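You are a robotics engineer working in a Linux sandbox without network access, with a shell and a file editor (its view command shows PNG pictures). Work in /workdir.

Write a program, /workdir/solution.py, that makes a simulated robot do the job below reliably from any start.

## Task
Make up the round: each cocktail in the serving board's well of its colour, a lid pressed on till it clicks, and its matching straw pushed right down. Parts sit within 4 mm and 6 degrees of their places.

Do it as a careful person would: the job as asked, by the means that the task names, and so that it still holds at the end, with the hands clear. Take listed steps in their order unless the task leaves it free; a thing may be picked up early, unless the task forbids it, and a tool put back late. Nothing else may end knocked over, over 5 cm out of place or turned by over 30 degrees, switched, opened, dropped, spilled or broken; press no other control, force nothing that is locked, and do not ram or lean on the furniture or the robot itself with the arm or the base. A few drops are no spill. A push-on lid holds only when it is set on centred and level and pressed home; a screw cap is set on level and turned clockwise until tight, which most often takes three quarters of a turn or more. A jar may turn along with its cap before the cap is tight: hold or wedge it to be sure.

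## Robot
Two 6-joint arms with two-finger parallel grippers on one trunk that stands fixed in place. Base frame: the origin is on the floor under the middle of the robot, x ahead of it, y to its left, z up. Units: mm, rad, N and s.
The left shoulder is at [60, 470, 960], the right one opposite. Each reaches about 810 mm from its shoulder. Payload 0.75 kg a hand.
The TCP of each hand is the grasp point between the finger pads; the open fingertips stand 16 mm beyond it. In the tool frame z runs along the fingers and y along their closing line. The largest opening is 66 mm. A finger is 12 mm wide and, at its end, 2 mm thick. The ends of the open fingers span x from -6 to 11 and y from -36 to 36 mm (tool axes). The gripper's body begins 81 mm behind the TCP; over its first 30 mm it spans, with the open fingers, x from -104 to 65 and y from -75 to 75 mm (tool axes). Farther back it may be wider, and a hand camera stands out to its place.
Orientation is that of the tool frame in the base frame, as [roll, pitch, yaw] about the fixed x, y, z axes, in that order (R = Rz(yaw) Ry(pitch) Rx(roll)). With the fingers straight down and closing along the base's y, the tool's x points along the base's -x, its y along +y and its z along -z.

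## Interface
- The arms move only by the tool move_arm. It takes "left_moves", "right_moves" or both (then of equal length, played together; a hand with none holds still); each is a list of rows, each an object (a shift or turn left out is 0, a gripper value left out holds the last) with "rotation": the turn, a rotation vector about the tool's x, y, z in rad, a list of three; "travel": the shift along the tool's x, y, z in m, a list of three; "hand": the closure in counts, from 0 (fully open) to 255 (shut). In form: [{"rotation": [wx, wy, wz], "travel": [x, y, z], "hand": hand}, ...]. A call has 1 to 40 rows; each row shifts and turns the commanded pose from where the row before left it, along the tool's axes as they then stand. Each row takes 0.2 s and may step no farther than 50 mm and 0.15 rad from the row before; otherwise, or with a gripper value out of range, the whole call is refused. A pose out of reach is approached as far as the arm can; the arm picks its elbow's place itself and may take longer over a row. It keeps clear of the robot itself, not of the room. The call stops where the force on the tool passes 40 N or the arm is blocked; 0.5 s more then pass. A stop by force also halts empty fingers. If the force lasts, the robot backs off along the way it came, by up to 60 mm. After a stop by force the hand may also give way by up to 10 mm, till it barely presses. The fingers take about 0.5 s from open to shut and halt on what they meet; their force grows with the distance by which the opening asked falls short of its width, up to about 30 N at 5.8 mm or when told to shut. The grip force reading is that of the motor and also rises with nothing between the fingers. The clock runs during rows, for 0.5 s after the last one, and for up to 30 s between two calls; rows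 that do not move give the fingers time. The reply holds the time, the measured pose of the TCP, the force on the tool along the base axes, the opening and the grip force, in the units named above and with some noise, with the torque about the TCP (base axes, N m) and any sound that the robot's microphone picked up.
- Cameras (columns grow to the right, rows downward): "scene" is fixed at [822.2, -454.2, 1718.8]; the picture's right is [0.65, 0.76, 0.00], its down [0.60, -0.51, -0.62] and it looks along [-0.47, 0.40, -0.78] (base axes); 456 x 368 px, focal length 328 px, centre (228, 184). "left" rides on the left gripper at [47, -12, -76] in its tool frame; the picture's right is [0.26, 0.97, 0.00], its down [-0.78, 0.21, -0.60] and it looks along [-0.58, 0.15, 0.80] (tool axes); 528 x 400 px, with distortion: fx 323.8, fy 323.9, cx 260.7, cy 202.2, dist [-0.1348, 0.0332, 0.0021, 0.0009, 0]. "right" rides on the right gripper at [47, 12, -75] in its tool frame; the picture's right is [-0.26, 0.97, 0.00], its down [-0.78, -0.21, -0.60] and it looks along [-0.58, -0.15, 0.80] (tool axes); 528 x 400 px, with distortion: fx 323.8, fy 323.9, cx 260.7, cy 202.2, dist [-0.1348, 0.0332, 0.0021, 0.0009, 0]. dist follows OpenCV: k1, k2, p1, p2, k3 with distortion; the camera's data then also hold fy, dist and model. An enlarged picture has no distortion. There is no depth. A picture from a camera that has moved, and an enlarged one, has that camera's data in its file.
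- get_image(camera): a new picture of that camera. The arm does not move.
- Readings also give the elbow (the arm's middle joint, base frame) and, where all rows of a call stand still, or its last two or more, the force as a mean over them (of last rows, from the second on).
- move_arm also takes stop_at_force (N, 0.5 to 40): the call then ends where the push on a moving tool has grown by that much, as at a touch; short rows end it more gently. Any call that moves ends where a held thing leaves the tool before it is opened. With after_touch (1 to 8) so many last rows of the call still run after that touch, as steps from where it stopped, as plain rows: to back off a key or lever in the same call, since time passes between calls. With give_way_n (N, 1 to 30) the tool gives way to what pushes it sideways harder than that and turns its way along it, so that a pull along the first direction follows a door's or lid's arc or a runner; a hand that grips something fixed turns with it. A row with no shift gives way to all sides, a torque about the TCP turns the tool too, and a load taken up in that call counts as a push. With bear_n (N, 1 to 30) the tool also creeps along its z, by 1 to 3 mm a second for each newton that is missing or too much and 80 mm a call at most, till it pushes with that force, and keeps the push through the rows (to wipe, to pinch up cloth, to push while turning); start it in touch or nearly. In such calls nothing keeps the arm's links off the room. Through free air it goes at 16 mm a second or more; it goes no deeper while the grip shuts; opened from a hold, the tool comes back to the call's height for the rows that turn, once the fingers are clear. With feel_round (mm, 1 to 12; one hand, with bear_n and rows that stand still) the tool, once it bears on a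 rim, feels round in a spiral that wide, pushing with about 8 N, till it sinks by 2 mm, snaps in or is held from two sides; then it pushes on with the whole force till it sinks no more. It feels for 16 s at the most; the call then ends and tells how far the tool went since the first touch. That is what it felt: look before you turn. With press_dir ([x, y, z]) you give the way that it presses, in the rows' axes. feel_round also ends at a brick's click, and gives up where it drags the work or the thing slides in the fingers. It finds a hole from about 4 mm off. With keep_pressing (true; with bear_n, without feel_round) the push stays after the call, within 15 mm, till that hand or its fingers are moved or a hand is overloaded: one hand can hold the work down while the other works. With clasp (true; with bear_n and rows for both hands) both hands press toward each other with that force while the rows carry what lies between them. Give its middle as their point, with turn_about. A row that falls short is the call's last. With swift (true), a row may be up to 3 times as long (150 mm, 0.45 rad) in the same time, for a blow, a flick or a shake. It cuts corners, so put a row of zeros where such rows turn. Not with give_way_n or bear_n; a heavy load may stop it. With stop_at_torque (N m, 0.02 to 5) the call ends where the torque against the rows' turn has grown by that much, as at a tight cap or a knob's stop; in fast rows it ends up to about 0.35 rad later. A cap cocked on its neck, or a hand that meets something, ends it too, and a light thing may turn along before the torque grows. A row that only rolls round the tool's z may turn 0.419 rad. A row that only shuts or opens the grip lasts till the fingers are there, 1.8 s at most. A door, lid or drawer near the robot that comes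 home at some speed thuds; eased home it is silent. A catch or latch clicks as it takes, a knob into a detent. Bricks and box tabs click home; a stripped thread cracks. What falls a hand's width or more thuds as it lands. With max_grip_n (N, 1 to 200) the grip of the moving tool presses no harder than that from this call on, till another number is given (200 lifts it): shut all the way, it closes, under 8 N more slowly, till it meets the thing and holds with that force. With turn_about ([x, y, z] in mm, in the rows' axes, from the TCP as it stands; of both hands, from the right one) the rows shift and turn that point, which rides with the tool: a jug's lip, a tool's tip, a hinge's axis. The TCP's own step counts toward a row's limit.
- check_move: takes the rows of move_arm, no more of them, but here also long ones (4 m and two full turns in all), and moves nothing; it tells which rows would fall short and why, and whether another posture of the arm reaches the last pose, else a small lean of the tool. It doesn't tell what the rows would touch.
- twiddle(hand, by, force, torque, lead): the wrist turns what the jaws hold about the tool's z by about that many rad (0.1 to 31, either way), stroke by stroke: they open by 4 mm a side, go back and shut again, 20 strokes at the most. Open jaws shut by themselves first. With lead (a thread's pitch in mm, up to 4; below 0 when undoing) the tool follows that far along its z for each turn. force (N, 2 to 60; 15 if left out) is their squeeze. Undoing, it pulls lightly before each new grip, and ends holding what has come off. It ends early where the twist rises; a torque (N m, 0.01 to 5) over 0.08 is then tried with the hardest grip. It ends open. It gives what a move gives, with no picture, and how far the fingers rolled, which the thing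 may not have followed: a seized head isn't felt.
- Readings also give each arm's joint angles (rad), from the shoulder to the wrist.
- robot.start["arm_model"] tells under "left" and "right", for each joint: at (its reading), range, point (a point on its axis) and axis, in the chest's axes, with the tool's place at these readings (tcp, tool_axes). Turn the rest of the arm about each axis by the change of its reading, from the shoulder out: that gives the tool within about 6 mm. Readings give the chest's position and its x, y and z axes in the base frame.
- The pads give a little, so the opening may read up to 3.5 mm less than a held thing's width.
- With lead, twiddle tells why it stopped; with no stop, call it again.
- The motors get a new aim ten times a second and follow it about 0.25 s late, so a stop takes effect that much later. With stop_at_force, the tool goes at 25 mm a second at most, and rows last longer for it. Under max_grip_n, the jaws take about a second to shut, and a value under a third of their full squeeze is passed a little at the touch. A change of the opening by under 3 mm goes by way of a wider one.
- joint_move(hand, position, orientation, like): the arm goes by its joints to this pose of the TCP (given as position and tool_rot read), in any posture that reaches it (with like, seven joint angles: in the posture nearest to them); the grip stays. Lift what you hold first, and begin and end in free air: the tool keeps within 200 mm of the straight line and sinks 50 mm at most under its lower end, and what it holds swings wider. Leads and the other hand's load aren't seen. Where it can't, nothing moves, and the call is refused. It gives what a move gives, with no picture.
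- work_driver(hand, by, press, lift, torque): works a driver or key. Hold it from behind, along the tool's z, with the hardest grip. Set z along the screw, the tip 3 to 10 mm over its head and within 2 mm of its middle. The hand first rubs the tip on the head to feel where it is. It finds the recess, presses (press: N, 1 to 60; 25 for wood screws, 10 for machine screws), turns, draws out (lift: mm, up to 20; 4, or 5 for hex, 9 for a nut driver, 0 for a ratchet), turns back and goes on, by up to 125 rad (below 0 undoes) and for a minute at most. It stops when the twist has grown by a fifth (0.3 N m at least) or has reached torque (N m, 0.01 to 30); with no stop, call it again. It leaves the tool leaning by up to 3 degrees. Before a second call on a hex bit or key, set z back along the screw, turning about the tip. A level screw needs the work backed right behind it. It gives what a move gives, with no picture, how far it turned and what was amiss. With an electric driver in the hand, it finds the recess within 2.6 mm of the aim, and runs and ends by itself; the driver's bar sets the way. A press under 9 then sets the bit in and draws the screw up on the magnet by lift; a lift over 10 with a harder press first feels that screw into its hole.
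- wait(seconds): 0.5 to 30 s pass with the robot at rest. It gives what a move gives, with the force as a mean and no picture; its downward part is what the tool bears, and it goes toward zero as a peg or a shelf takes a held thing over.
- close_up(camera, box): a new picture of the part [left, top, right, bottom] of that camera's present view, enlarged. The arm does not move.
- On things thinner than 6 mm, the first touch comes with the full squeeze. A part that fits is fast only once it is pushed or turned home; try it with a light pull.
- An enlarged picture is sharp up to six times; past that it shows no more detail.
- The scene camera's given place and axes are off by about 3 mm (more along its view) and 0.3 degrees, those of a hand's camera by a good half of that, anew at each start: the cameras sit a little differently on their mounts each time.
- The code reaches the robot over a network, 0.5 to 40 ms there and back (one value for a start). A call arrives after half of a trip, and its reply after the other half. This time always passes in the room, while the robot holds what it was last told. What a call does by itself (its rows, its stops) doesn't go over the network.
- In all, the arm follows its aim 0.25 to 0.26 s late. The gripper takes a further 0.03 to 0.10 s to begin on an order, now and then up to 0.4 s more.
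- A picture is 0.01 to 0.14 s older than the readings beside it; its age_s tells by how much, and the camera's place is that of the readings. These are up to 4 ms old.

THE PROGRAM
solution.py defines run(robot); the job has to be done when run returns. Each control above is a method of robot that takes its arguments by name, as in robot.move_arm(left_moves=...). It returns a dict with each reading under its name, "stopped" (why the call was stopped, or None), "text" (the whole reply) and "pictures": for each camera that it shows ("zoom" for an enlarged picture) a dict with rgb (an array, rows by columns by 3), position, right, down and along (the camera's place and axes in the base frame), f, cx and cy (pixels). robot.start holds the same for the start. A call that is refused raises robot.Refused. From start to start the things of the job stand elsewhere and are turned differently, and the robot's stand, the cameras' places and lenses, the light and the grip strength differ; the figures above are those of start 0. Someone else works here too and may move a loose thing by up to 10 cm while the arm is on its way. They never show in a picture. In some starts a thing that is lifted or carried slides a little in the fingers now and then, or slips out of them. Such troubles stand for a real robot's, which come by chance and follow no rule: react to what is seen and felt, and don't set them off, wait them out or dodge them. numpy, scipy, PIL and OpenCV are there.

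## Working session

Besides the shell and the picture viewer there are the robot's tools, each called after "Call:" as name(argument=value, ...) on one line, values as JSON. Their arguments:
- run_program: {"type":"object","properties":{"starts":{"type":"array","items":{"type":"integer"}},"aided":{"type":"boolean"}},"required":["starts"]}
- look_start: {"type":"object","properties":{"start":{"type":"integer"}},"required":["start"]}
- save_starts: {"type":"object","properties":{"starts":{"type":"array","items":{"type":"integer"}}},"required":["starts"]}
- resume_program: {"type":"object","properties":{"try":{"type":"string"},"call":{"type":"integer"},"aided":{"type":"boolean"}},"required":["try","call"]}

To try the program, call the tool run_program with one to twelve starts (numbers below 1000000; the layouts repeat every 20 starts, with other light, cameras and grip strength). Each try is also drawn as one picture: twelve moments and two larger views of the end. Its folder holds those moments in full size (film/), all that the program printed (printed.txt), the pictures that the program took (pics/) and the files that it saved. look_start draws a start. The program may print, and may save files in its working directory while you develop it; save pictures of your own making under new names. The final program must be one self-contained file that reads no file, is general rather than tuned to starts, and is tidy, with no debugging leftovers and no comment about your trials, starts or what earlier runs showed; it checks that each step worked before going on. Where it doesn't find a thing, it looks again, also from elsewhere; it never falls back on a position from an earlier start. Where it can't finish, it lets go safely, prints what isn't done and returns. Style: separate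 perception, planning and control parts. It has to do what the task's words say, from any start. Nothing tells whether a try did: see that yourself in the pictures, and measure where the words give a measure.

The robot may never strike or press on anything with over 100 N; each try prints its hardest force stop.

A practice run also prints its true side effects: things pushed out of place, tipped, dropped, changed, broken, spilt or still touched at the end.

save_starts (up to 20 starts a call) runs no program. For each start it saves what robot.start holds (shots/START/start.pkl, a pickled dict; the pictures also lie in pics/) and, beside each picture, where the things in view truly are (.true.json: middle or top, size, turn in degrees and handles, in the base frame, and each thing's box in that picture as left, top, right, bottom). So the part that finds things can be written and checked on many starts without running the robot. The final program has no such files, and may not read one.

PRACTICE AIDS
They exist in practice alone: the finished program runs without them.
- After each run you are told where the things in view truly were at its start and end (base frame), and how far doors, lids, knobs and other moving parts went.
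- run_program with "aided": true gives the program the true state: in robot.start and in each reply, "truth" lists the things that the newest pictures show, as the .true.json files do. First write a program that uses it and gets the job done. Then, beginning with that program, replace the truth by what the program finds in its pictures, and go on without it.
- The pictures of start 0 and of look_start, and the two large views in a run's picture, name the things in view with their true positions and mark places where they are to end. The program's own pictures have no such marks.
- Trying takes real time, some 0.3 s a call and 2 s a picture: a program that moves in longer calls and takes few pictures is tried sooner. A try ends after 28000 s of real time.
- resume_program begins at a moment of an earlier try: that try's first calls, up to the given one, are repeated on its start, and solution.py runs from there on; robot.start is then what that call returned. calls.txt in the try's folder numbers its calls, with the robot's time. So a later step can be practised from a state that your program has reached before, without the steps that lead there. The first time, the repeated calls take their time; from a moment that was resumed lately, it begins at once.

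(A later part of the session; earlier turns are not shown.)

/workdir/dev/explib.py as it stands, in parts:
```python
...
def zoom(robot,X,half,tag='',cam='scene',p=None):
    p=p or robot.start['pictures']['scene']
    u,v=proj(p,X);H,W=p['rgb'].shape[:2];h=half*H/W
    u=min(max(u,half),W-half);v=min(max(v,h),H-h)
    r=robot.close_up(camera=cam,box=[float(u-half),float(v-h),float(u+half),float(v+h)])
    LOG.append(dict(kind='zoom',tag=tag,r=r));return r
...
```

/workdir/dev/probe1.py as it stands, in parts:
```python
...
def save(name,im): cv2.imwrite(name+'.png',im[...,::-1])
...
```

Call:
run_program(starts=[2,3,6,8,11,13,14,17], aided=true)

```text
start 2: the program ran to its end; ended at 488 s after 232 calls; force stops 0; side effects: none; picture: runs/021_start2/film.png
truly, at the start (base frame, mm): serving board middle [382.0, 56.0, 864.0], turned -89.0 degrees; teal cocktail middle [409.0, -196.0, 889.0], turned -120.0 degrees; teal straw middle [354.0, 523.0, 926.0], turned -74.0 degrees; yellow cocktail middle [317.0, -272.0, 889.0], turned 101.0 degrees; yellow straw middle [289.0, 505.0, 926.0], turned -74.0 degrees; red cocktail middle [385.0, -413.0, 889.0], turned 114.0 degrees; red straw middle [387.0, 532.0, 926.0], turned -74.0 degrees; purple cocktail middle [277.0, -173.0, 889.0], turned 34.0 degrees; purple straw middle [322.0, 514.0, 926.0], turned -74.0 degrees; cup lid middle [284.0, 291.0, 862.0], turned 66.0 degrees; cup lid middle [277.0, 414.0, 862.0], turned -94.0 degrees; cup lid middle [419.0, 281.0, 862.0], turned -90.0 degrees; cup lid middle [422.0, 420.0, 862.0], turned 98.0 degrees; coaster middle [530.0, -370.0, 853.0], turned -90.0 degrees; plastic cup middle [525.0, -230.0, 887.0], turned 110.0 degrees; straw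 stand middle [338.0, 518.0, 870.0], turned 16.0 degrees
truly, at the end (base frame, mm): serving board middle [382.0, 56.0, 864.0], turned -89.0 degrees; teal cocktail middle [409.0, -196.0, 889.0], turned -120.0 degrees; teal straw middle [354.0, 523.0, 926.0], turned -74.0 degrees; yellow cocktail middle [378.0, 54.0, 917.0], turned 94.0 degrees; yellow straw middle [288.0, 505.0, 926.0], turned -74.0 degrees; red cocktail middle [385.0, -413.0, 889.0], turned 114.0 degrees; red straw middle [387.0, 532.0, 926.0], turned -74.0 degrees; purple cocktail middle [394.0, -72.0, 895.0], turned 31.0 degrees; purple straw middle [487.0, 18.0, 868.0], turned 77.0 degrees; cup lid middle [394.0, -72.0, 940.0], turned 76.0 degrees; cup lid middle [280.0, 421.0, 862.0], turned -94.0 degrees; cup lid middle [419.0, 281.0, 862.0], turned -90.0 degrees; cup lid middle [422.0, 420.0, 862.0], turned 98.0 degrees; straw stand middle [337.0, 518.0, 870.0], turned 16.0 degrees; tall glass middle [380.0, 720.0, 925.0], turned -90.0 degrees; sponge middle [540.0, 430.0, 866.0]
Trouble: the right arm was stopped: the held thing left the tool
Trouble: the left arm was stopped: the held thing left the tool
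Trouble: the right arm was stopped: the held thing left the tool
Not done: the yellow cocktail is not in its well
Not done: the yellow cocktail has no lid pressed on
Not done: the purple straw is not pushed down
Not done: the yellow straw is not pushed down

start 3: the program ran to its end; ended at 622 s after 308 calls; force stops 0; side effects: none; picture: runs/021_start3/film.png
truly, at the start (base frame, mm): serving board middle [440.0, 14.0, 864.0], turned -90.0 degrees; teal cocktail middle [453.0, -219.0, 889.0], turned 39.0 degrees; teal straw middle [429.0, 475.0, 926.0], turned -94.0 degrees; yellow cocktail middle [363.0, -324.0, 889.0], turned -12.0 degrees; yellow straw middle [361.0, 480.0, 926.0], turned -94.0 degrees; red cocktail middle [451.0, -427.0, 889.0], turned -106.0 degrees; red straw middle [463.0, 472.0, 926.0], turned -94.0 degrees; purple cocktail middle [332.0, -219.0, 889.0], turned 127.0 degrees; purple straw middle [395.0, 478.0, 926.0], turned -94.0 degrees; cup lid middle [316.0, 216.0, 862.0], turned -1.0 degrees; cup lid middle [346.0, 360.0, 862.0], turned 170.0 degrees; cup lid middle [471.0, 253.0, 862.0], turned 103.0 degrees; cup lid middle [465.0, 362.0, 862.0], turned -98.0 degrees; straw stand middle [412.0, 476.0, 870.0], turned -4.0 degrees; shaker lid middle [630.0, 550.0, 1004.0], turned -90.0 degrees; sponge middle [590.0, 380.0, 866.0]
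truly, at the end (base frame, mm): serving board middle [440.0, 14.0, 864.0], turned -90.0 degrees; teal cocktail middle [453.0, -219.0, 889.0], turned 39.0 degrees; teal straw middle [428.0, 474.0, 926.0], turned -94.0 degrees; yellow cocktail middle [363.0, -324.0, 889.0], turned -12.0 degrees; yellow straw middle [360.0, 479.0, 926.0], turned -94.0 degrees; red cocktail middle [458.0, -16.0, 902.0], turned -50.0 degrees; red straw middle [462.0, 472.0, 926.0], turned -94.0 degrees; purple cocktail middle [450.0, -116.0, 895.0], turned 127.0 degrees; purple straw middle [450.0, -116.0, 930.0], turned -173.0 degrees; cup lid middle [450.0, -116.0, 940.0], turned 18.0 degrees; cup lid middle [346.0, 360.0, 862.0], turned 170.0 degrees; cup lid middle [471.0, 253.0, 862.0], turned 103.0 degrees; cup lid middle [465.0, 362.0, 862.0], turned -98.0 degrees; straw stand middle [411.0, 476.0, 870.0], turned -4.0 degrees; tall glass middle [430.0, 670.0, 925.0], turned -90.0 degrees; shaker lid middle [630.0, 550.0, 1004.0], turned -90.0 degrees
Trouble: the right arm was stopped: the held thing left the tool
Trouble: the left arm was stopped: the held thing left the tool
Trouble: the left arm was stopped: the held thing left the tool
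Not done: the red cocktail is not in its well
Not done: the red cocktail has no lid pressed on
Not done: the red straw is not pushed down

start 6: the program ran to its end; ended at 534 s after 307 calls; force stops 0; side effects: w straw yellow on the floor; picture: runs/021_start6/film.png
truly, at the start (base frame, mm): serving board middle [379.0, -36.0, 864.0], turned -91.0 degrees; teal cocktail middle [372.0, -264.0, 889.0], turned -15.0 degrees; teal straw middle [343.0, 426.0, 926.0], turned -104.0 degrees; yellow cocktail middle [269.0, -324.0, 889.0], turned -106.0 degrees; yellow straw middle [277.0, 442.0, 926.0], turned -104.0 degrees; red cocktail middle [356.0, -424.0, 889.0], turned -47.0 degrees; red straw middle [376.0, 418.0, 926.0], turned -104.0 degrees; purple cocktail middle [267.0, -231.0, 889.0], turned -6.0 degrees; purple straw middle [310.0, 434.0, 926.0], turned -104.0 degrees; cup lid middle [296.0, 203.0, 862.0], turned -82.0 degrees; cup lid middle [296.0, 330.0, 862.0], turned 25.0 degrees; cup lid middle [435.0, 204.0, 862.0], turned 13.0 degrees; cup lid middle [400.0, 301.0, 862.0], turned -96.0 degrees; jigger middle [540.0, 170.0, 894.0], turned -90.0 degrees; straw stand middle [327.0, 430.0, 870.0], turned -14.0 degrees; sponge middle [540.0, 330.0, 866.0]
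truly, at the end (base frame, mm): serving board middle [379.0, -36.0, 864.0], turned -91.0 degrees; teal cocktail middle [390.0, 93.0, 895.0], turned -18.0 degrees; teal straw middle [390.0, 94.0, 930.0], turned -135.0 degrees; yellow cocktail middle [391.0, 6.0, 895.0], turned -86.0 degrees; yellow straw middle [91.0, 639.0, 4.0], turned 4.0 degrees; red cocktail middle [356.0, -424.0, 889.0], turned -47.0 degrees; red straw middle [376.0, 418.0, 926.0], turned -104.0 degrees; purple cocktail middle [267.0, -231.0, 889.0], turned -6.0 degrees; purple straw middle [310.0, 434.0, 926.0], turned -104.0 degrees; cup lid middle [295.0, 203.0, 862.0], turned -82.0 degrees; cup lid middle [390.0, 93.0, 940.0], turned 6.0 degrees; cup lid middle [435.0, 204.0, 862.0], turned 13.0 degrees; cup lid middle [391.0, 6.0, 940.0], turned -125.0 degrees; straw stand middle [327.0, 430.0, 870.0], turned -14.0 degrees; tall glass middle [380.0, 620.0, 925.0], turned -90.0 degrees; shaker lid middle [580.0, 500.0, 1004.0], turned -90.0 degrees
Trouble: the right arm was stopped: the held thing left the tool
Trouble: the left arm was stopped: the held thing left the tool
Trouble: the left arm was stopped: the held thing left the tool
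Not done: the yellow straw is not pushed down

start 8: the program ran to its end; ended at 343 s after 149 calls; force stops 0; side effects: none; picture: runs/021_start8/film.png
truly, at the start (base frame, mm): serving board middle [391.0, -58.0, 864.0], turned -88.0 degrees; teal cocktail middle [412.0, -279.0, 889.0], turned -90.0 degrees; teal straw middle [320.0, 421.0, 926.0], turned -81.0 degrees; yellow cocktail middle [276.0, -326.0, 889.0], turned 39.0 degrees; yellow straw middle [253.0, 411.0, 926.0], turned -81.0 degrees; red cocktail middle [389.0, -413.0, 889.0], turned 13.0 degrees; red straw middle [354.0, 426.0, 926.0], turned -81.0 degrees; purple cocktail middle [280.0, -146.0, 889.0], turned -17.0 degrees; purple straw middle [286.0, 416.0, 926.0], turned -81.0 degrees; cup lid middle [281.0, 200.0, 862.0], turned -87.0 degrees; cup lid middle [286.0, 334.0, 862.0], turned -95.0 degrees; cup lid middle [380.0, 181.0, 862.0], turned -116.0 degrees; cup lid middle [374.0, 301.0, 862.0], turned 90.0 degrees; straw stand middle [303.0, 418.0, 870.0], turned 9.0 degrees; plastic cup middle [515.0, -60.0, 887.0], turned 30.0 degrees; jigger middle [540.0, 170.0, 894.0], turned -90.0 degrees
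truly, at the end (base frame, mm): serving board middle [391.0, -58.0, 864.0], turned -88.0 degrees; teal cocktail middle [412.0, -279.0, 889.0], turned -90.0 degrees; teal straw middle [320.0, 421.0, 926.0], turned -81.0 degrees; yellow cocktail middle [276.0, -326.0, 889.0], turned 39.0 degrees; yellow straw middle [253.0, 411.0, 926.0], turned -81.0 degrees; red cocktail middle [411.0, -133.0, 918.0], turned 74.0 degrees; red straw middle [354.0, 426.0, 926.0], turned -81.0 degrees; purple cocktail middle [406.0, -188.0, 895.0], turned -14.0 degrees; purple straw middle [286.0, 416.0, 926.0], turned -81.0 degrees; cup lid middle [404.0, -189.0, 958.0], turned -89.0 degrees; cup lid middle [286.0, 334.0, 862.0], turned -95.0 degrees; cup lid middle [380.0, 181.0, 862.0], turned -116.0 degrees; cup lid middle [374.0, 301.0, 862.0], turned 90.0 degrees; straw stand middle [303.0, 418.0, 870.0], turned 9.0 degrees; tall glass middle [380.0, 620.0, 925.0], turned -90.0 degrees; shaker lid middle [580.0, 500.0, 1004.0], turned -90.0 degrees
Trouble: the right arm was stopped: the held thing left the tool
Trouble: the right arm was stopped: the held thing left the tool
Not done: the purple cocktail is not in its well
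Not done: the red cocktail is not in its well
Not done: the purple cocktail has no lid pressed on
Not done: the red cocktail has no lid pressed on
Not done: the purple straw is not pushed down
Not done: the red straw is not pushed down

start 11: the program ran to its end; ended at 473 s after 304 calls; force stops 0; side effects: none; picture: runs/021_start11/film.png
truly, at the start (base frame, mm): serving board middle [383.0, -51.0, 864.0], turned -88.0 degrees; teal cocktail middle [415.0, -281.0, 889.0], turned 96.0 degrees; teal straw middle [362.0, 419.0, 926.0], turned -103.0 degrees; yellow cocktail middle [319.0, -463.0, 889.0], turned 12.0 degrees; yellow straw middle [296.0, 435.0, 926.0], turned -103.0 degrees; red cocktail middle [414.0, -452.0, 889.0], turned 16.0 degrees; red straw middle [395.0, 411.0, 926.0], turned -103.0 degrees; purple cocktail middle [296.0, -332.0, 889.0], turned -71.0 degrees; purple straw middle [329.0, 427.0, 926.0], turned -103.0 degrees; cup lid middle [277.0, 72.0, 862.0], turned 179.0 degrees; cup lid middle [297.0, 257.0, 862.0], turned 110.0 degrees; cup lid middle [456.0, 203.0, 862.0], turned -2.0 degrees; cup lid middle [429.0, 323.0, 862.0], turned -81.0 degrees; jigger middle [540.0, 170.0, 894.0], turned -90.0 degrees; plastic cup middle [515.0, -60.0, 887.0], turned 30.0 degrees; straw stand middle [346.0, 423.0, 870.0], turned -13.0 degrees
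truly, at the end (base frame, mm): serving board middle [383.0, -51.0, 864.0], turned -88.0 degrees; teal cocktail middle [415.0, -281.0, 889.0], turned 96.0 degrees; teal straw middle [362.0, 419.0, 926.0], turned -103.0 degrees; yellow cocktail middle [392.0, -7.0, 895.0], turned 126.0 degrees; yellow straw middle [392.0, -7.0, 930.0], turned -160.0 degrees; red cocktail middle [414.0, -452.0, 889.0], turned 16.0 degrees; red straw middle [395.0, 411.0, 926.0], turned -103.0 degrees; purple cocktail middle [397.0, -179.0, 895.0], turned -52.0 degrees; purple straw middle [396.0, -179.0, 930.0], turned 154.0 degrees; cup lid middle [397.0, -179.0, 940.0], turned 151.0 degrees; cup lid middle [297.0, 257.0, 862.0], turned 110.0 degrees; cup lid middle [392.0, -7.0, 940.0], turned -22.0 degrees; cup lid middle [429.0, 323.0, 862.0], turned -81.0 degrees; straw stand middle [346.0, 423.0, 870.0], turned -13.0 degrees; tall glass middle [380.0, 620.0, 925.0], turned -90.0 degrees; shaker lid middle [580.0, 500.0, 1004.0], turned -90.0 degrees
Trouble: the right arm was stopped: the held thing left the tool
Trouble: the right arm was stopped: the held thing left the tool
Trouble: the left arm was stopped: the held thing left the tool

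start 13: the program ran to its end; ended at 484 s after 324 calls; force stops 0; side effects: none; picture: runs/021_start13/film.png
truly, at the start (base frame, mm): serving board middle [375.0, -40.0, 864.0], turned -90.0 degrees; teal cocktail middle [415.0, -297.0, 889.0], turned -168.0 degrees; teal straw middle [344.0, 409.0, 926.0], turned -109.0 degrees; yellow cocktail middle [283.0, -375.0, 889.0], turned -35.0 degrees; yellow straw middle [280.0, 431.0, 926.0], turned -109.0 degrees; red cocktail middle [427.0, -484.0, 889.0], turned -170.0 degrees; red straw middle [376.0, 398.0, 926.0], turned -109.0 degrees; purple cocktail middle [279.0, -276.0, 889.0], turned 24.0 degrees; purple straw middle [312.0, 420.0, 926.0], turned -109.0 degrees; cup lid middle [297.0, 183.0, 862.0], turned -97.0 degrees; cup lid middle [291.0, 316.0, 862.0], turned -87.0 degrees; cup lid middle [407.0, 193.0, 862.0], turned -148.0 degrees; cup lid middle [392.0, 312.0, 862.0], turned -86.0 degrees; plastic cup middle [515.0, -60.0, 887.0], turned 30.0 degrees; jigger middle [540.0, 170.0, 894.0], turned -90.0 degrees; straw stand middle [328.0, 415.0, 870.0], turned -19.0 degrees
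truly, at the end (base frame, mm): serving board middle [375.0, -40.0, 864.0], turned -90.0 degrees; teal cocktail middle [385.0, 90.0, 895.0], turned -158.0 degrees; teal straw middle [385.0, 90.0, 930.0], turned -136.0 degrees; yellow cocktail middle [385.0, 3.0, 895.0], turned -1.0 degrees; yellow straw middle [385.0, 3.0, 930.0], turned -162.0 degrees; red cocktail middle [427.0, -484.0, 889.0], turned -170.0 degrees; red straw middle [376.0, 398.0, 926.0], turned -109.0 degrees; purple cocktail middle [279.0, -276.0, 889.0], turned 24.0 degrees; purple straw middle [311.0, 420.0, 926.0], turned -109.0 degrees; cup lid middle [299.0, 183.0, 862.0], turned -96.0 degrees; cup lid middle [385.0, 90.0, 940.0], turned -99.0 degrees; cup lid middle [385.0, 3.0, 940.0], turned -164.0 degrees; cup lid middle [392.0, 312.0, 862.0], turned -86.0 degrees; straw stand middle [327.0, 415.0, 870.0], turned -19.0 degrees; shaker lid middle [580.0, 500.0, 1004.0], turned -90.0 degrees; plastic cup middle [525.0, -330.0, 887.0], turned 110.0 degrees
Trouble: the teal cup is not where it was
Trouble: the right arm was stopped: the held thing left the tool
Trouble: the left arm was stopped: the held thing left the tool
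Trouble: the left arm was stopped: the held thing left the tool

start 14: the program ran to its end; ended at 617 s after 286 calls; force stops 0; side effects: none; picture: runs/021_start14/film.png
truly, at the start (base frame, mm): serving board middle [416.0, -135.0, 864.0], turned -93.0 degrees; teal cocktail middle [439.0, -384.0, 889.0], turned -79.0 degrees; teal straw middle [454.0, 297.0, 926.0], turned -106.0 degrees; yellow cocktail middle [347.0, -499.0, 889.0], turned -63.0 degrees; yellow straw middle [389.0, 316.0, 926.0], turned -106.0 degrees; red cocktail middle [462.0, -544.0, 889.0], turned 72.0 degrees; red straw middle [487.0, 288.0, 926.0], turned -106.0 degrees; purple cocktail middle [325.0, -390.0, 889.0], turned 25.0 degrees; purple straw middle [422.0, 307.0, 926.0], turned -106.0 degrees; cup lid middle [335.0, 108.0, 862.0], turned -93.0 degrees; cup lid middle [320.0, 199.0, 862.0], turned -80.0 degrees; cup lid middle [444.0, 102.0, 862.0], turned -97.0 degrees; cup lid middle [456.0, 198.0, 862.0], turned -105.0 degrees; plastic cup middle [565.0, -160.0, 887.0], turned 30.0 degrees; straw stand middle [438.0, 302.0, 870.0], turned -16.0 degrees; plastic cup middle [620.0, -80.0, 887.0], turned -10.0 degrees
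truly, at the end (base frame, mm): serving board middle [416.0, -135.0, 864.0], turned -93.0 degrees; teal cocktail middle [439.0, -384.0, 889.0], turned -79.0 degrees; teal straw middle [454.0, 297.0, 926.0], turned -106.0 degrees; yellow cocktail middle [285.0, -558.0, 876.0], turned 91.0 degrees; yellow straw middle [389.0, 316.0, 926.0], turned -106.0 degrees; red cocktail middle [462.0, -544.0, 889.0], turned 72.0 degrees; red straw middle [487.0, 288.0, 926.0], turned -106.0 degrees; purple cocktail middle [418.0, -265.0, 895.0], turned 38.0 degrees; purple straw middle [400.0, 79.0, 870.0], turned 33.0 degrees; cup lid middle [418.0, -265.0, 940.0], turned -134.0 degrees; cup lid middle [320.0, 199.0, 862.0], turned -80.0 degrees; cup lid middle [445.0, 101.0, 862.0], turned -97.0 degrees; cup lid middle [456.0, 198.0, 862.0], turned -105.0 degrees; tall glass middle [430.0, 520.0, 925.0], turned -90.0 degrees; straw stand middle [438.0, 302.0, 870.0], turned -16.0 degrees; shaker lid middle [630.0, 400.0, 1004.0], turned -90.0 degrees
Trouble: the right arm was stopped: the held thing left the tool
Trouble: the right arm was stopped: the held thing left the tool
Trouble: the lid is not where it was
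Trouble: the right arm was stopped: the held thing left the tool
Not done: the yellow cocktail is not in its well
Not done: the yellow cocktail has no lid pressed on
Not done: the purple straw is not pushed down
Not done: the yellow straw is not pushed down

start 17: the program ran to its end; ended at 979 s after 430 calls; force stops 5, the hardest at 48 N; side effects: none; picture: runs/021_start17/film.png
truly, at the start (base frame, mm): serving board middle [375.0, -90.0, 864.0], turned -90.0 degrees; teal cocktail middle [417.0, -369.0, 889.0], turned -127.0 degrees; teal straw middle [391.0, 324.0, 926.0], turned -89.0 degrees; yellow cocktail middle [302.0, -563.0, 889.0], turned -107.0 degrees; yellow straw middle [323.0, 322.0, 926.0], turned -89.0 degrees; red cocktail middle [411.0, -469.0, 889.0], turned -133.0 degrees; red straw middle [425.0, 324.0, 926.0], turned -89.0 degrees; purple cocktail middle [301.0, -340.0, 889.0], turned -54.0 degrees; purple straw middle [357.0, 323.0, 926.0], turned -89.0 degrees; cup lid middle [310.0, 145.0, 862.0], turned -108.0 degrees; cup lid middle [295.0, 241.0, 862.0], turned -85.0 degrees; cup lid middle [444.0, 152.0, 862.0], turned 116.0 degrees; cup lid middle [401.0, 246.0, 862.0], turned -90.0 degrees; straw stand middle [374.0, 323.0, 870.0], turned 1.0 degrees; plastic cup middle [515.0, -110.0, 887.0], turned 30.0 degrees; jigger middle [540.0, 120.0, 894.0], turned -90.0 degrees
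truly, at the end (base frame, mm): serving board middle [375.0, -90.0, 864.0], turned -90.0 degrees; teal cocktail middle [410.0, -217.0, 917.0], turned -115.0 degrees; teal straw middle [391.0, 324.0, 926.0], turned -89.0 degrees; yellow cocktail middle [385.0, -46.0, 895.0], turned -30.0 degrees; yellow straw middle [260.0, 57.0, 854.0], turned 132.0 degrees; red cocktail middle [411.0, -469.0, 889.0], turned -133.0 degrees; red straw middle [425.0, 324.0, 926.0], turned -89.0 degrees; purple cocktail middle [301.0, -340.0, 889.0], turned -54.0 degrees; purple straw middle [357.0, 323.0, 926.0], turned -89.0 degrees; cup lid middle [385.0, -46.0, 940.0], turned -133.0 degrees; cup lid middle [295.0, 241.0, 862.0], turned -85.0 degrees; cup lid middle [397.0, 49.0, 875.0], turned -142.0 degrees; cup lid middle [401.0, 246.0, 862.0], turned -90.0 degrees; tall glass middle [380.0, 570.0, 925.0], turned -90.0 degrees; straw stand middle [374.0, 323.0, 870.0], turned 1.0 degrees; shaker lid middle [580.0, 450.0, 1004.0], turned -90.0 degrees
Trouble: the right arm was stopped: the held thing left the tool
Trouble: the left arm was stopped: the held thing left the tool
Trouble: the left arm was stopped: the held thing left the tool
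Trouble: the right arm was stopped: stopped in row 1 (right hand): the force on the tool passed its limit at 40 N (the readings are from after the stop); the commanded pose is now the measured one
Trouble: the left arm was stopped: stopped in row 1 (left hand): the force on the tool passed its limit at 48 N (the readings are from after the stop); the commanded pose is now the measured one
Trouble: the left arm was stopped: stopped in row 2 (left hand): the force on the tool passed its limit at 45 N (the readings are from after the stop); the commanded pose is now the measured one
Trouble: the left arm was stopped: stopped in row 2 (left hand): the force on the tool passed its limit at 44 N (the readings are from after the stop); the commanded pose is now the measured one
Trouble: the left arm was stopped: stopped in row 2 (left hand): the force on the tool passed its limit at 43 N (the readings are from after the stop); the commanded pose is now the measured one
Not done: the teal cocktail is not in its well
Not done: the teal cocktail has no lid pressed on
Not done: the yellow straw is not pushed down
Not done: the teal straw is not pushed down
```

```bash
cd /workdir; for d in runs/021_start*; do echo "== $d"; grep -E "FAULT|PICK.*straw|TROUBLE the (lid|.* not gripped)|PUT BACK" $d/log.txt | cut -c1-130 | head -12; done; ls runs/021_start2/film | tail -4; ls runs/021_start2/pics | tail -30 | tr '\n' ' '
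```

```text
== runs/021_start11
  59.5 FAULT dropped yellow cup share 0.38 at [337.0, -372.9, 1008.5] gap 0.0
 181.5 FAULT dropped lid share 0.00 at [273.2, 79.6, 921.3] gap 0.0
 298.4 PICK left purple straw cost 10.2 tilt 34 az -20 h 128.0 to None [ 333.6    3.7 1015. ] False
 314.0 FAULT dropped purple straw share 0.00 at [331.6, 427.0, 1037.0] gap 0.0
 341.3 PICK left purple straw cost 10.9 tilt 25 az -9 h 128.0 to None [ 331.8   63.6 1015. ] False
 360.9 PICK right purple straw cost 6.2 tilt 65 az 83 h 75.0 to lid [ 397.7 -184.5  859.6] True
 415.0 PICK left yellow straw cost 0.0 tilt 35 az 1 h 128.0 to lid [393.  -11.2 859.7] True
== runs/021_start13
  95.1 FAULT dropped teal cup share 0.00 at [368.0, -371.3, 947.4] gap 0.0
 224.0 FAULT dropped lid share 0.00 at [295.2, 179.5, 925.7] gap 0.0
 329.4 PICK left yellow straw cost 0.0 tilt 35 az -1 h 128.0 to lid [381.3  -3.  860.6] True
 348.3 FAULT dropped yellow straw share 0.01 at [280.9, 429.5, 1036.0] gap 0.0
 370.1 PICK left yellow straw cost 0.1 tilt 39 az -1 h 128.0 to lid [381.6  -2.6 860.5] True
 423.9 PICK left teal straw cost 1.4 tilt 20 az -23 h 128.0 to lid [380.   82.7 860.7] True
== runs/021_start14
  62.3 FAULT dropped yellow cup share 0.00 at [348.6, -498.1, 948.4] gap 0.0
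 201.5 FAULT dropped lid share 0.00 at [333.3, 114.1, 919.4] gap 0.0
 302.6 TROUBLE the lid is not where it was
 438.8 PICK left purple straw cost 12.7 tilt 40 az -14 h 128.0 to None [ 377.5  -16.3 1014.8] False
 459.6 PICK right purple straw cost 5.7 tilt 60 az 74 h 60.0 to lid [ 423.1 -268.6  860. ] True
 485.1 FAULT dropped purple straw share 0.10 at [377.9, -12.3, 1092.7] gap 0.0
== runs/021_start17
  60.7 FAULT dropped teal cup share 0.50 at [410.0, -211.4, 1009.1] gap 0.0
 199.6 FAULT dropped lid share 0.85 at [392.0, -33.8, 998.5] gap 0.0
 317.4 PICK left yellow straw cost 0.3 tilt 40 az -9 h 128.0 to lid [389.9 -47.6 860.5] True
 341.2 FAULT dropped yellow straw share 0.78 at [371.0, 33.0, 1117.3] gap 0.0
 422.9 PICK right yellow straw cost 7.8 tilt 1 az 42 h 70.0 to lid [389.6 -47.6 860.1] True
 525.6 PICK left yellow straw cost 7.8 tilt 9 az 42 h 95.0 to lid [390.1 -47.8 859.8] True
 626.3 PICK left yellow straw cost 7.7 tilt 14 az 42 h 95.0 to lid [390.5 -48.1 859.8] True
 724.9 PICK left yellow straw cost 8.6 tilt 14 az 42 h 95.0 to lid [390.5 -48.2 859.8] True
 826.8 PICK left yellow straw cost 8.8 tilt 9 az 42 h 95.0 to lid [390.7 -48.3 859.7] True
== runs/021_start2
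  60.3 FAULT dropped yellow cup share 0.81 at [380.3, 52.3, 1006.7] gap 0.0
 187.6 FAULT dropped lid share 0.00 at [277.5, 412.9, 925.6] gap 0.0
 308.2 PICK left purple straw cost 10.9 tilt 30 az 19 h 128.0 to None [ 335.5   50.9 1015. ] False
 332.1 PICK right purple straw cost 6.3 tilt 60 az 72 h 75.0 to lid [395.6 -77.  860. ] True
 358.8 FAULT dropped purple straw share 0.67 at [372.4, -22.2, 1080.8] gap 0.0
== runs/021_start3
  67.8 FAULT dropped red cup share 0.91 at [450.1, -39.0, 1002.2] gap 0.0
 210.3 FAULT dropped lid share 0.00 at [348.4, 357.6, 927.9] gap 0.0
 341.5 PICK left purple straw cost 12.7 tilt 29 az -0 h 128.0 to None [ 386.9   62.8 1015.2] False
 358.4 FAULT dropped purple straw share 0.00 at [395.6, 477.0, 1030.1] gap 0.0
 432.1 PICK left purple straw cost 14.6 tilt 31 az 9 h 128.0 to None [ 386.9   62.2 1015.1] False
 453.5 PICK right purple straw cost 6.5 tilt 65 az 78 h 60.0 to lid [ 446.3 -127.6  860. ] True
== runs/021_start6
  55.5 FAULT dropped teal cup share 0.00 at [373.2, -261.2, 953.8] gap 0.0
 170.4 FAULT dropped lid share 0.00 at [298.3, 209.2, 922.1] gap 0.0
 273.2 PICK left yellow straw cost 0.0 tilt 35 az -6 h 128.0 to lid [380.7   8.9 860.5] True
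 292.5 FAULT dropped yellow straw share 0.13 at [282.1, 442.4, 1087.2] gap 0.0
 366.7 PICK left teal straw cost 1.2 tilt 20 az -18 h 128.0 to lid [379.4  96.8 860.4] True
== runs/021_start8
  62.7 FAULT dropped red cup share 0.82 at [405.1, -137.3, 1002.6] gap 0.0
 205.7 FAULT dropped lid share 0.95 at [400.9, -187.0, 996.8] gap 0.0
08_271s.png
09_332s.png
10_413s.png
11_488s.png
237_right.json 237_right.png 239_right.json 239_right.png 241_right.json 241_right.png 245_zoom.json 245_zoom.png 246_zoom.json 246_zoom.png 247_zoom.json 247_zoom.png 248_zoom.json 248_zoom.png 251_left.json 251_left.png 253_left.json 253_left.png 255_left.json 255_left.png 257_left.json 257_left.png 261_right.json 261_right.png 263_right.json 263_right.png 265_right.json 265_right.png 267_right.json 267_right.png 
```

```bash
cd /workdir; cat dev/mont.py; python - <<'E'
import glob,json,numpy as np
from PIL import Image
out=[]
for k,idx in ((2,2),(3,1),(8,1),(14,0),(14,2),(17,1),(17,2),(2,1)):
    fs=sorted(glob.glob(f'runs/021_start{k}/pics/*zoom.png'))[-4:]
    out.append(Image.open(fs[idx]).convert('RGB'))
W,H=out[0].size
m=Image.new('RGB',(W*4,H*2))
for i,im in enumerate(out): m.paste(im,((i%4)*W,(i//4)*H))
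m.save('view/a.png')
E
```

```text
import sys, cv2, numpy as np
out=sys.argv[1]; n=int(sys.argv[2]); fs=sys.argv[3:]
ims=[cv2.imread(f) for f in fs]
H=max(i.shape[0] for i in ims); W=max(i.shape[1] for i in ims)
o=np.zeros((H*((len(ims)+n-1)//n),W*n,3),np.uint8)
for k,(i,f) in enumerate(zip(ims,fs)):
    i=i.copy(); cv2.putText(i,f.split('/')[-1][:-4],(3,14),0,0.45,(0,255,255),1)
    o[k//n*H:k//n*H+i.shape[0],k%n*W:k%n*W+i.shape[1]]=i
cv2.imwrite(out,o)
```

View /workdir/view/a.png

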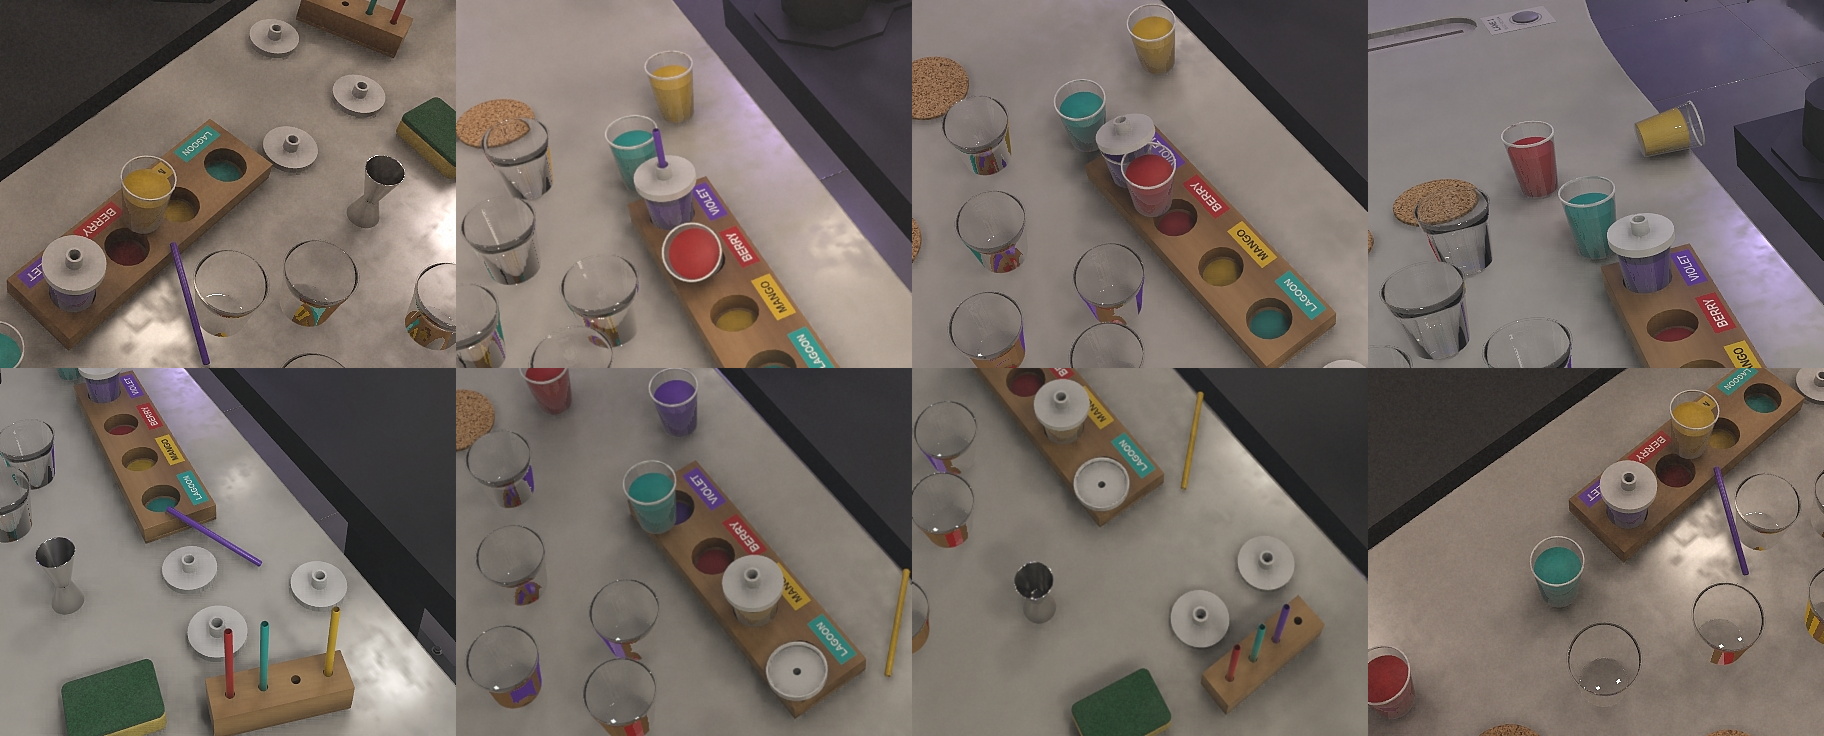

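```bash
cd /workdir; grep -A7 -m2 "PICK.*yellow straw cost 7" runs/021_start17/log.txt | cut -c1-200; grep -A5 -m1 "PICK left yellow straw cost 7.8" runs/021_start17/log.txt | cut -c1-200; python - <<'E'
import glob,re
L=open('/workdir/runs/021_start17/log.txt').read()
i=L.index('PICK left yellow straw cost 7.8');print(re.findall(r'look (f\d+)',L[i:])[:2])
E
```

```text
 422.9 PICK right yellow straw cost 7.8 tilt 1 az 42 h 70.0 to lid [389.6 -47.6 860.1] True
 430.9  look f75 ok yellow straw [266.3  51.9 853.5] ln89.5 T[-3.3  1.1  0.5]/90 m1.00/66
 434.8  look f76 ok yellow straw [266.6  51.7 853.2] ln89.7 T[-3.6  1.3  0.8]/90 m1.00/66
 440.6    TEXT ['stops so far: 1, the hardest at 40 N', 'stopped in row 1 (right hand): the force on the tool passed its limit at 40 N (the readings are from after the stop); the commanded pose is now
 440.6 TROUBLE the right arm was stopped: stopped in row 1 (right hand): the force on the tool passed its limit at 40 N (the readings are from after the stop); the commanded pose is now the measured o
 441.7    TEXT ['stops so far: 1, the hardest at 40 N']
 443.3    TEXT ['stops so far: 1, the hardest at 40 N']
 444.4    TEXT ['stops so far: 1, the hardest at 40 N']
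--
 525.6 PICK left yellow straw cost 7.8 tilt 9 az 42 h 95.0 to lid [390.1 -47.8 859.8] True
 526.8    TEXT ['stops so far: 1, the hardest at 40 N']
 534.3    TEXT ['stops so far: 1, the hardest at 40 N']
 534.3  look f95 ok yellow straw [264.9  54.  852.9] ln89.7 T[-3.9  2.   1.1]/90 m1.00/50
 535.6    TEXT ['stops so far: 1, the hardest at 40 N']
 536.5    TEXT ['stops so far: 1, the hardest at 40 N']
 538.3    TEXT ['stops so far: 1, the hardest at 40 N']
 538.3  look f96 ok yellow straw [265.1  54.1 852.8] ln89.8 T[-4.1  1.9  1.2]/90 m0.86/51
 525.6 PICK left yellow straw cost 7.8 tilt 9 az 42 h 95.0 to lid [390.1 -47.8 859.8] True
 526.8    TEXT ['stops so far: 1, the hardest at 40 N']
 534.3    TEXT ['stops so far: 1, the hardest at 40 N']
 534.3  look f95 ok yellow straw [264.9  54.  852.9] ln89.7 T[-3.9  2.   1.1]/90 m1.00/50
 535.6    TEXT ['stops so far: 1, the hardest at 40 N']
 536.5    TEXT ['stops so far: 1, the hardest at 40 N']
['f95', 'f96']
```

```bash
cd /workdir; ls; ls dev src; wc -l src/*.py; ls runs | tail -20
```

```text
dev
pics
runs
shots
solution.py
src
src_v2
src_v3
start0
view
dev:
bgmock.sh
build.sh
cal.py
cal0.pkl
cal2.py
d18.py
debug.py
ed.py
exp1.py
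exp1a.py
explib.py
fault.py
fing.py
fl.py
fl2.py
fs.py
j.py
j2.py
j3.py
kin.py
lk.py
m.py
mk.sh
mkf.sh
mock.py
mon.sh
mont.py
p1.py
p2.py
p3.py
p3base.py
p4.py
pl.py
probe1.py
probe2.py
reach.py
rect.py
resume.py
shape.py
sol.py
sum.sh
sv.py
t.py
top.py
util.py

src:
a_head.py
b_vision.py
c_hand.py
d_find.py
f_plan.py
g_control.py
h_job.py
  188 src/a_head.py
  580 src/b_vision.py
  140 src/c_hand.py
  314 src/d_find.py
  365 src/f_plan.py
  108 src/g_control.py
  371 src/h_job.py
 2066 total
020_start18
020_start20
020_start21
020_start22
020_start23
020_start25
020_start26
020_start28
020_start29
020_start30
020_start31
020_start32
021_start11
021_start13
021_start14
021_start17
021_start2
021_start3
021_start6
021_start8
```

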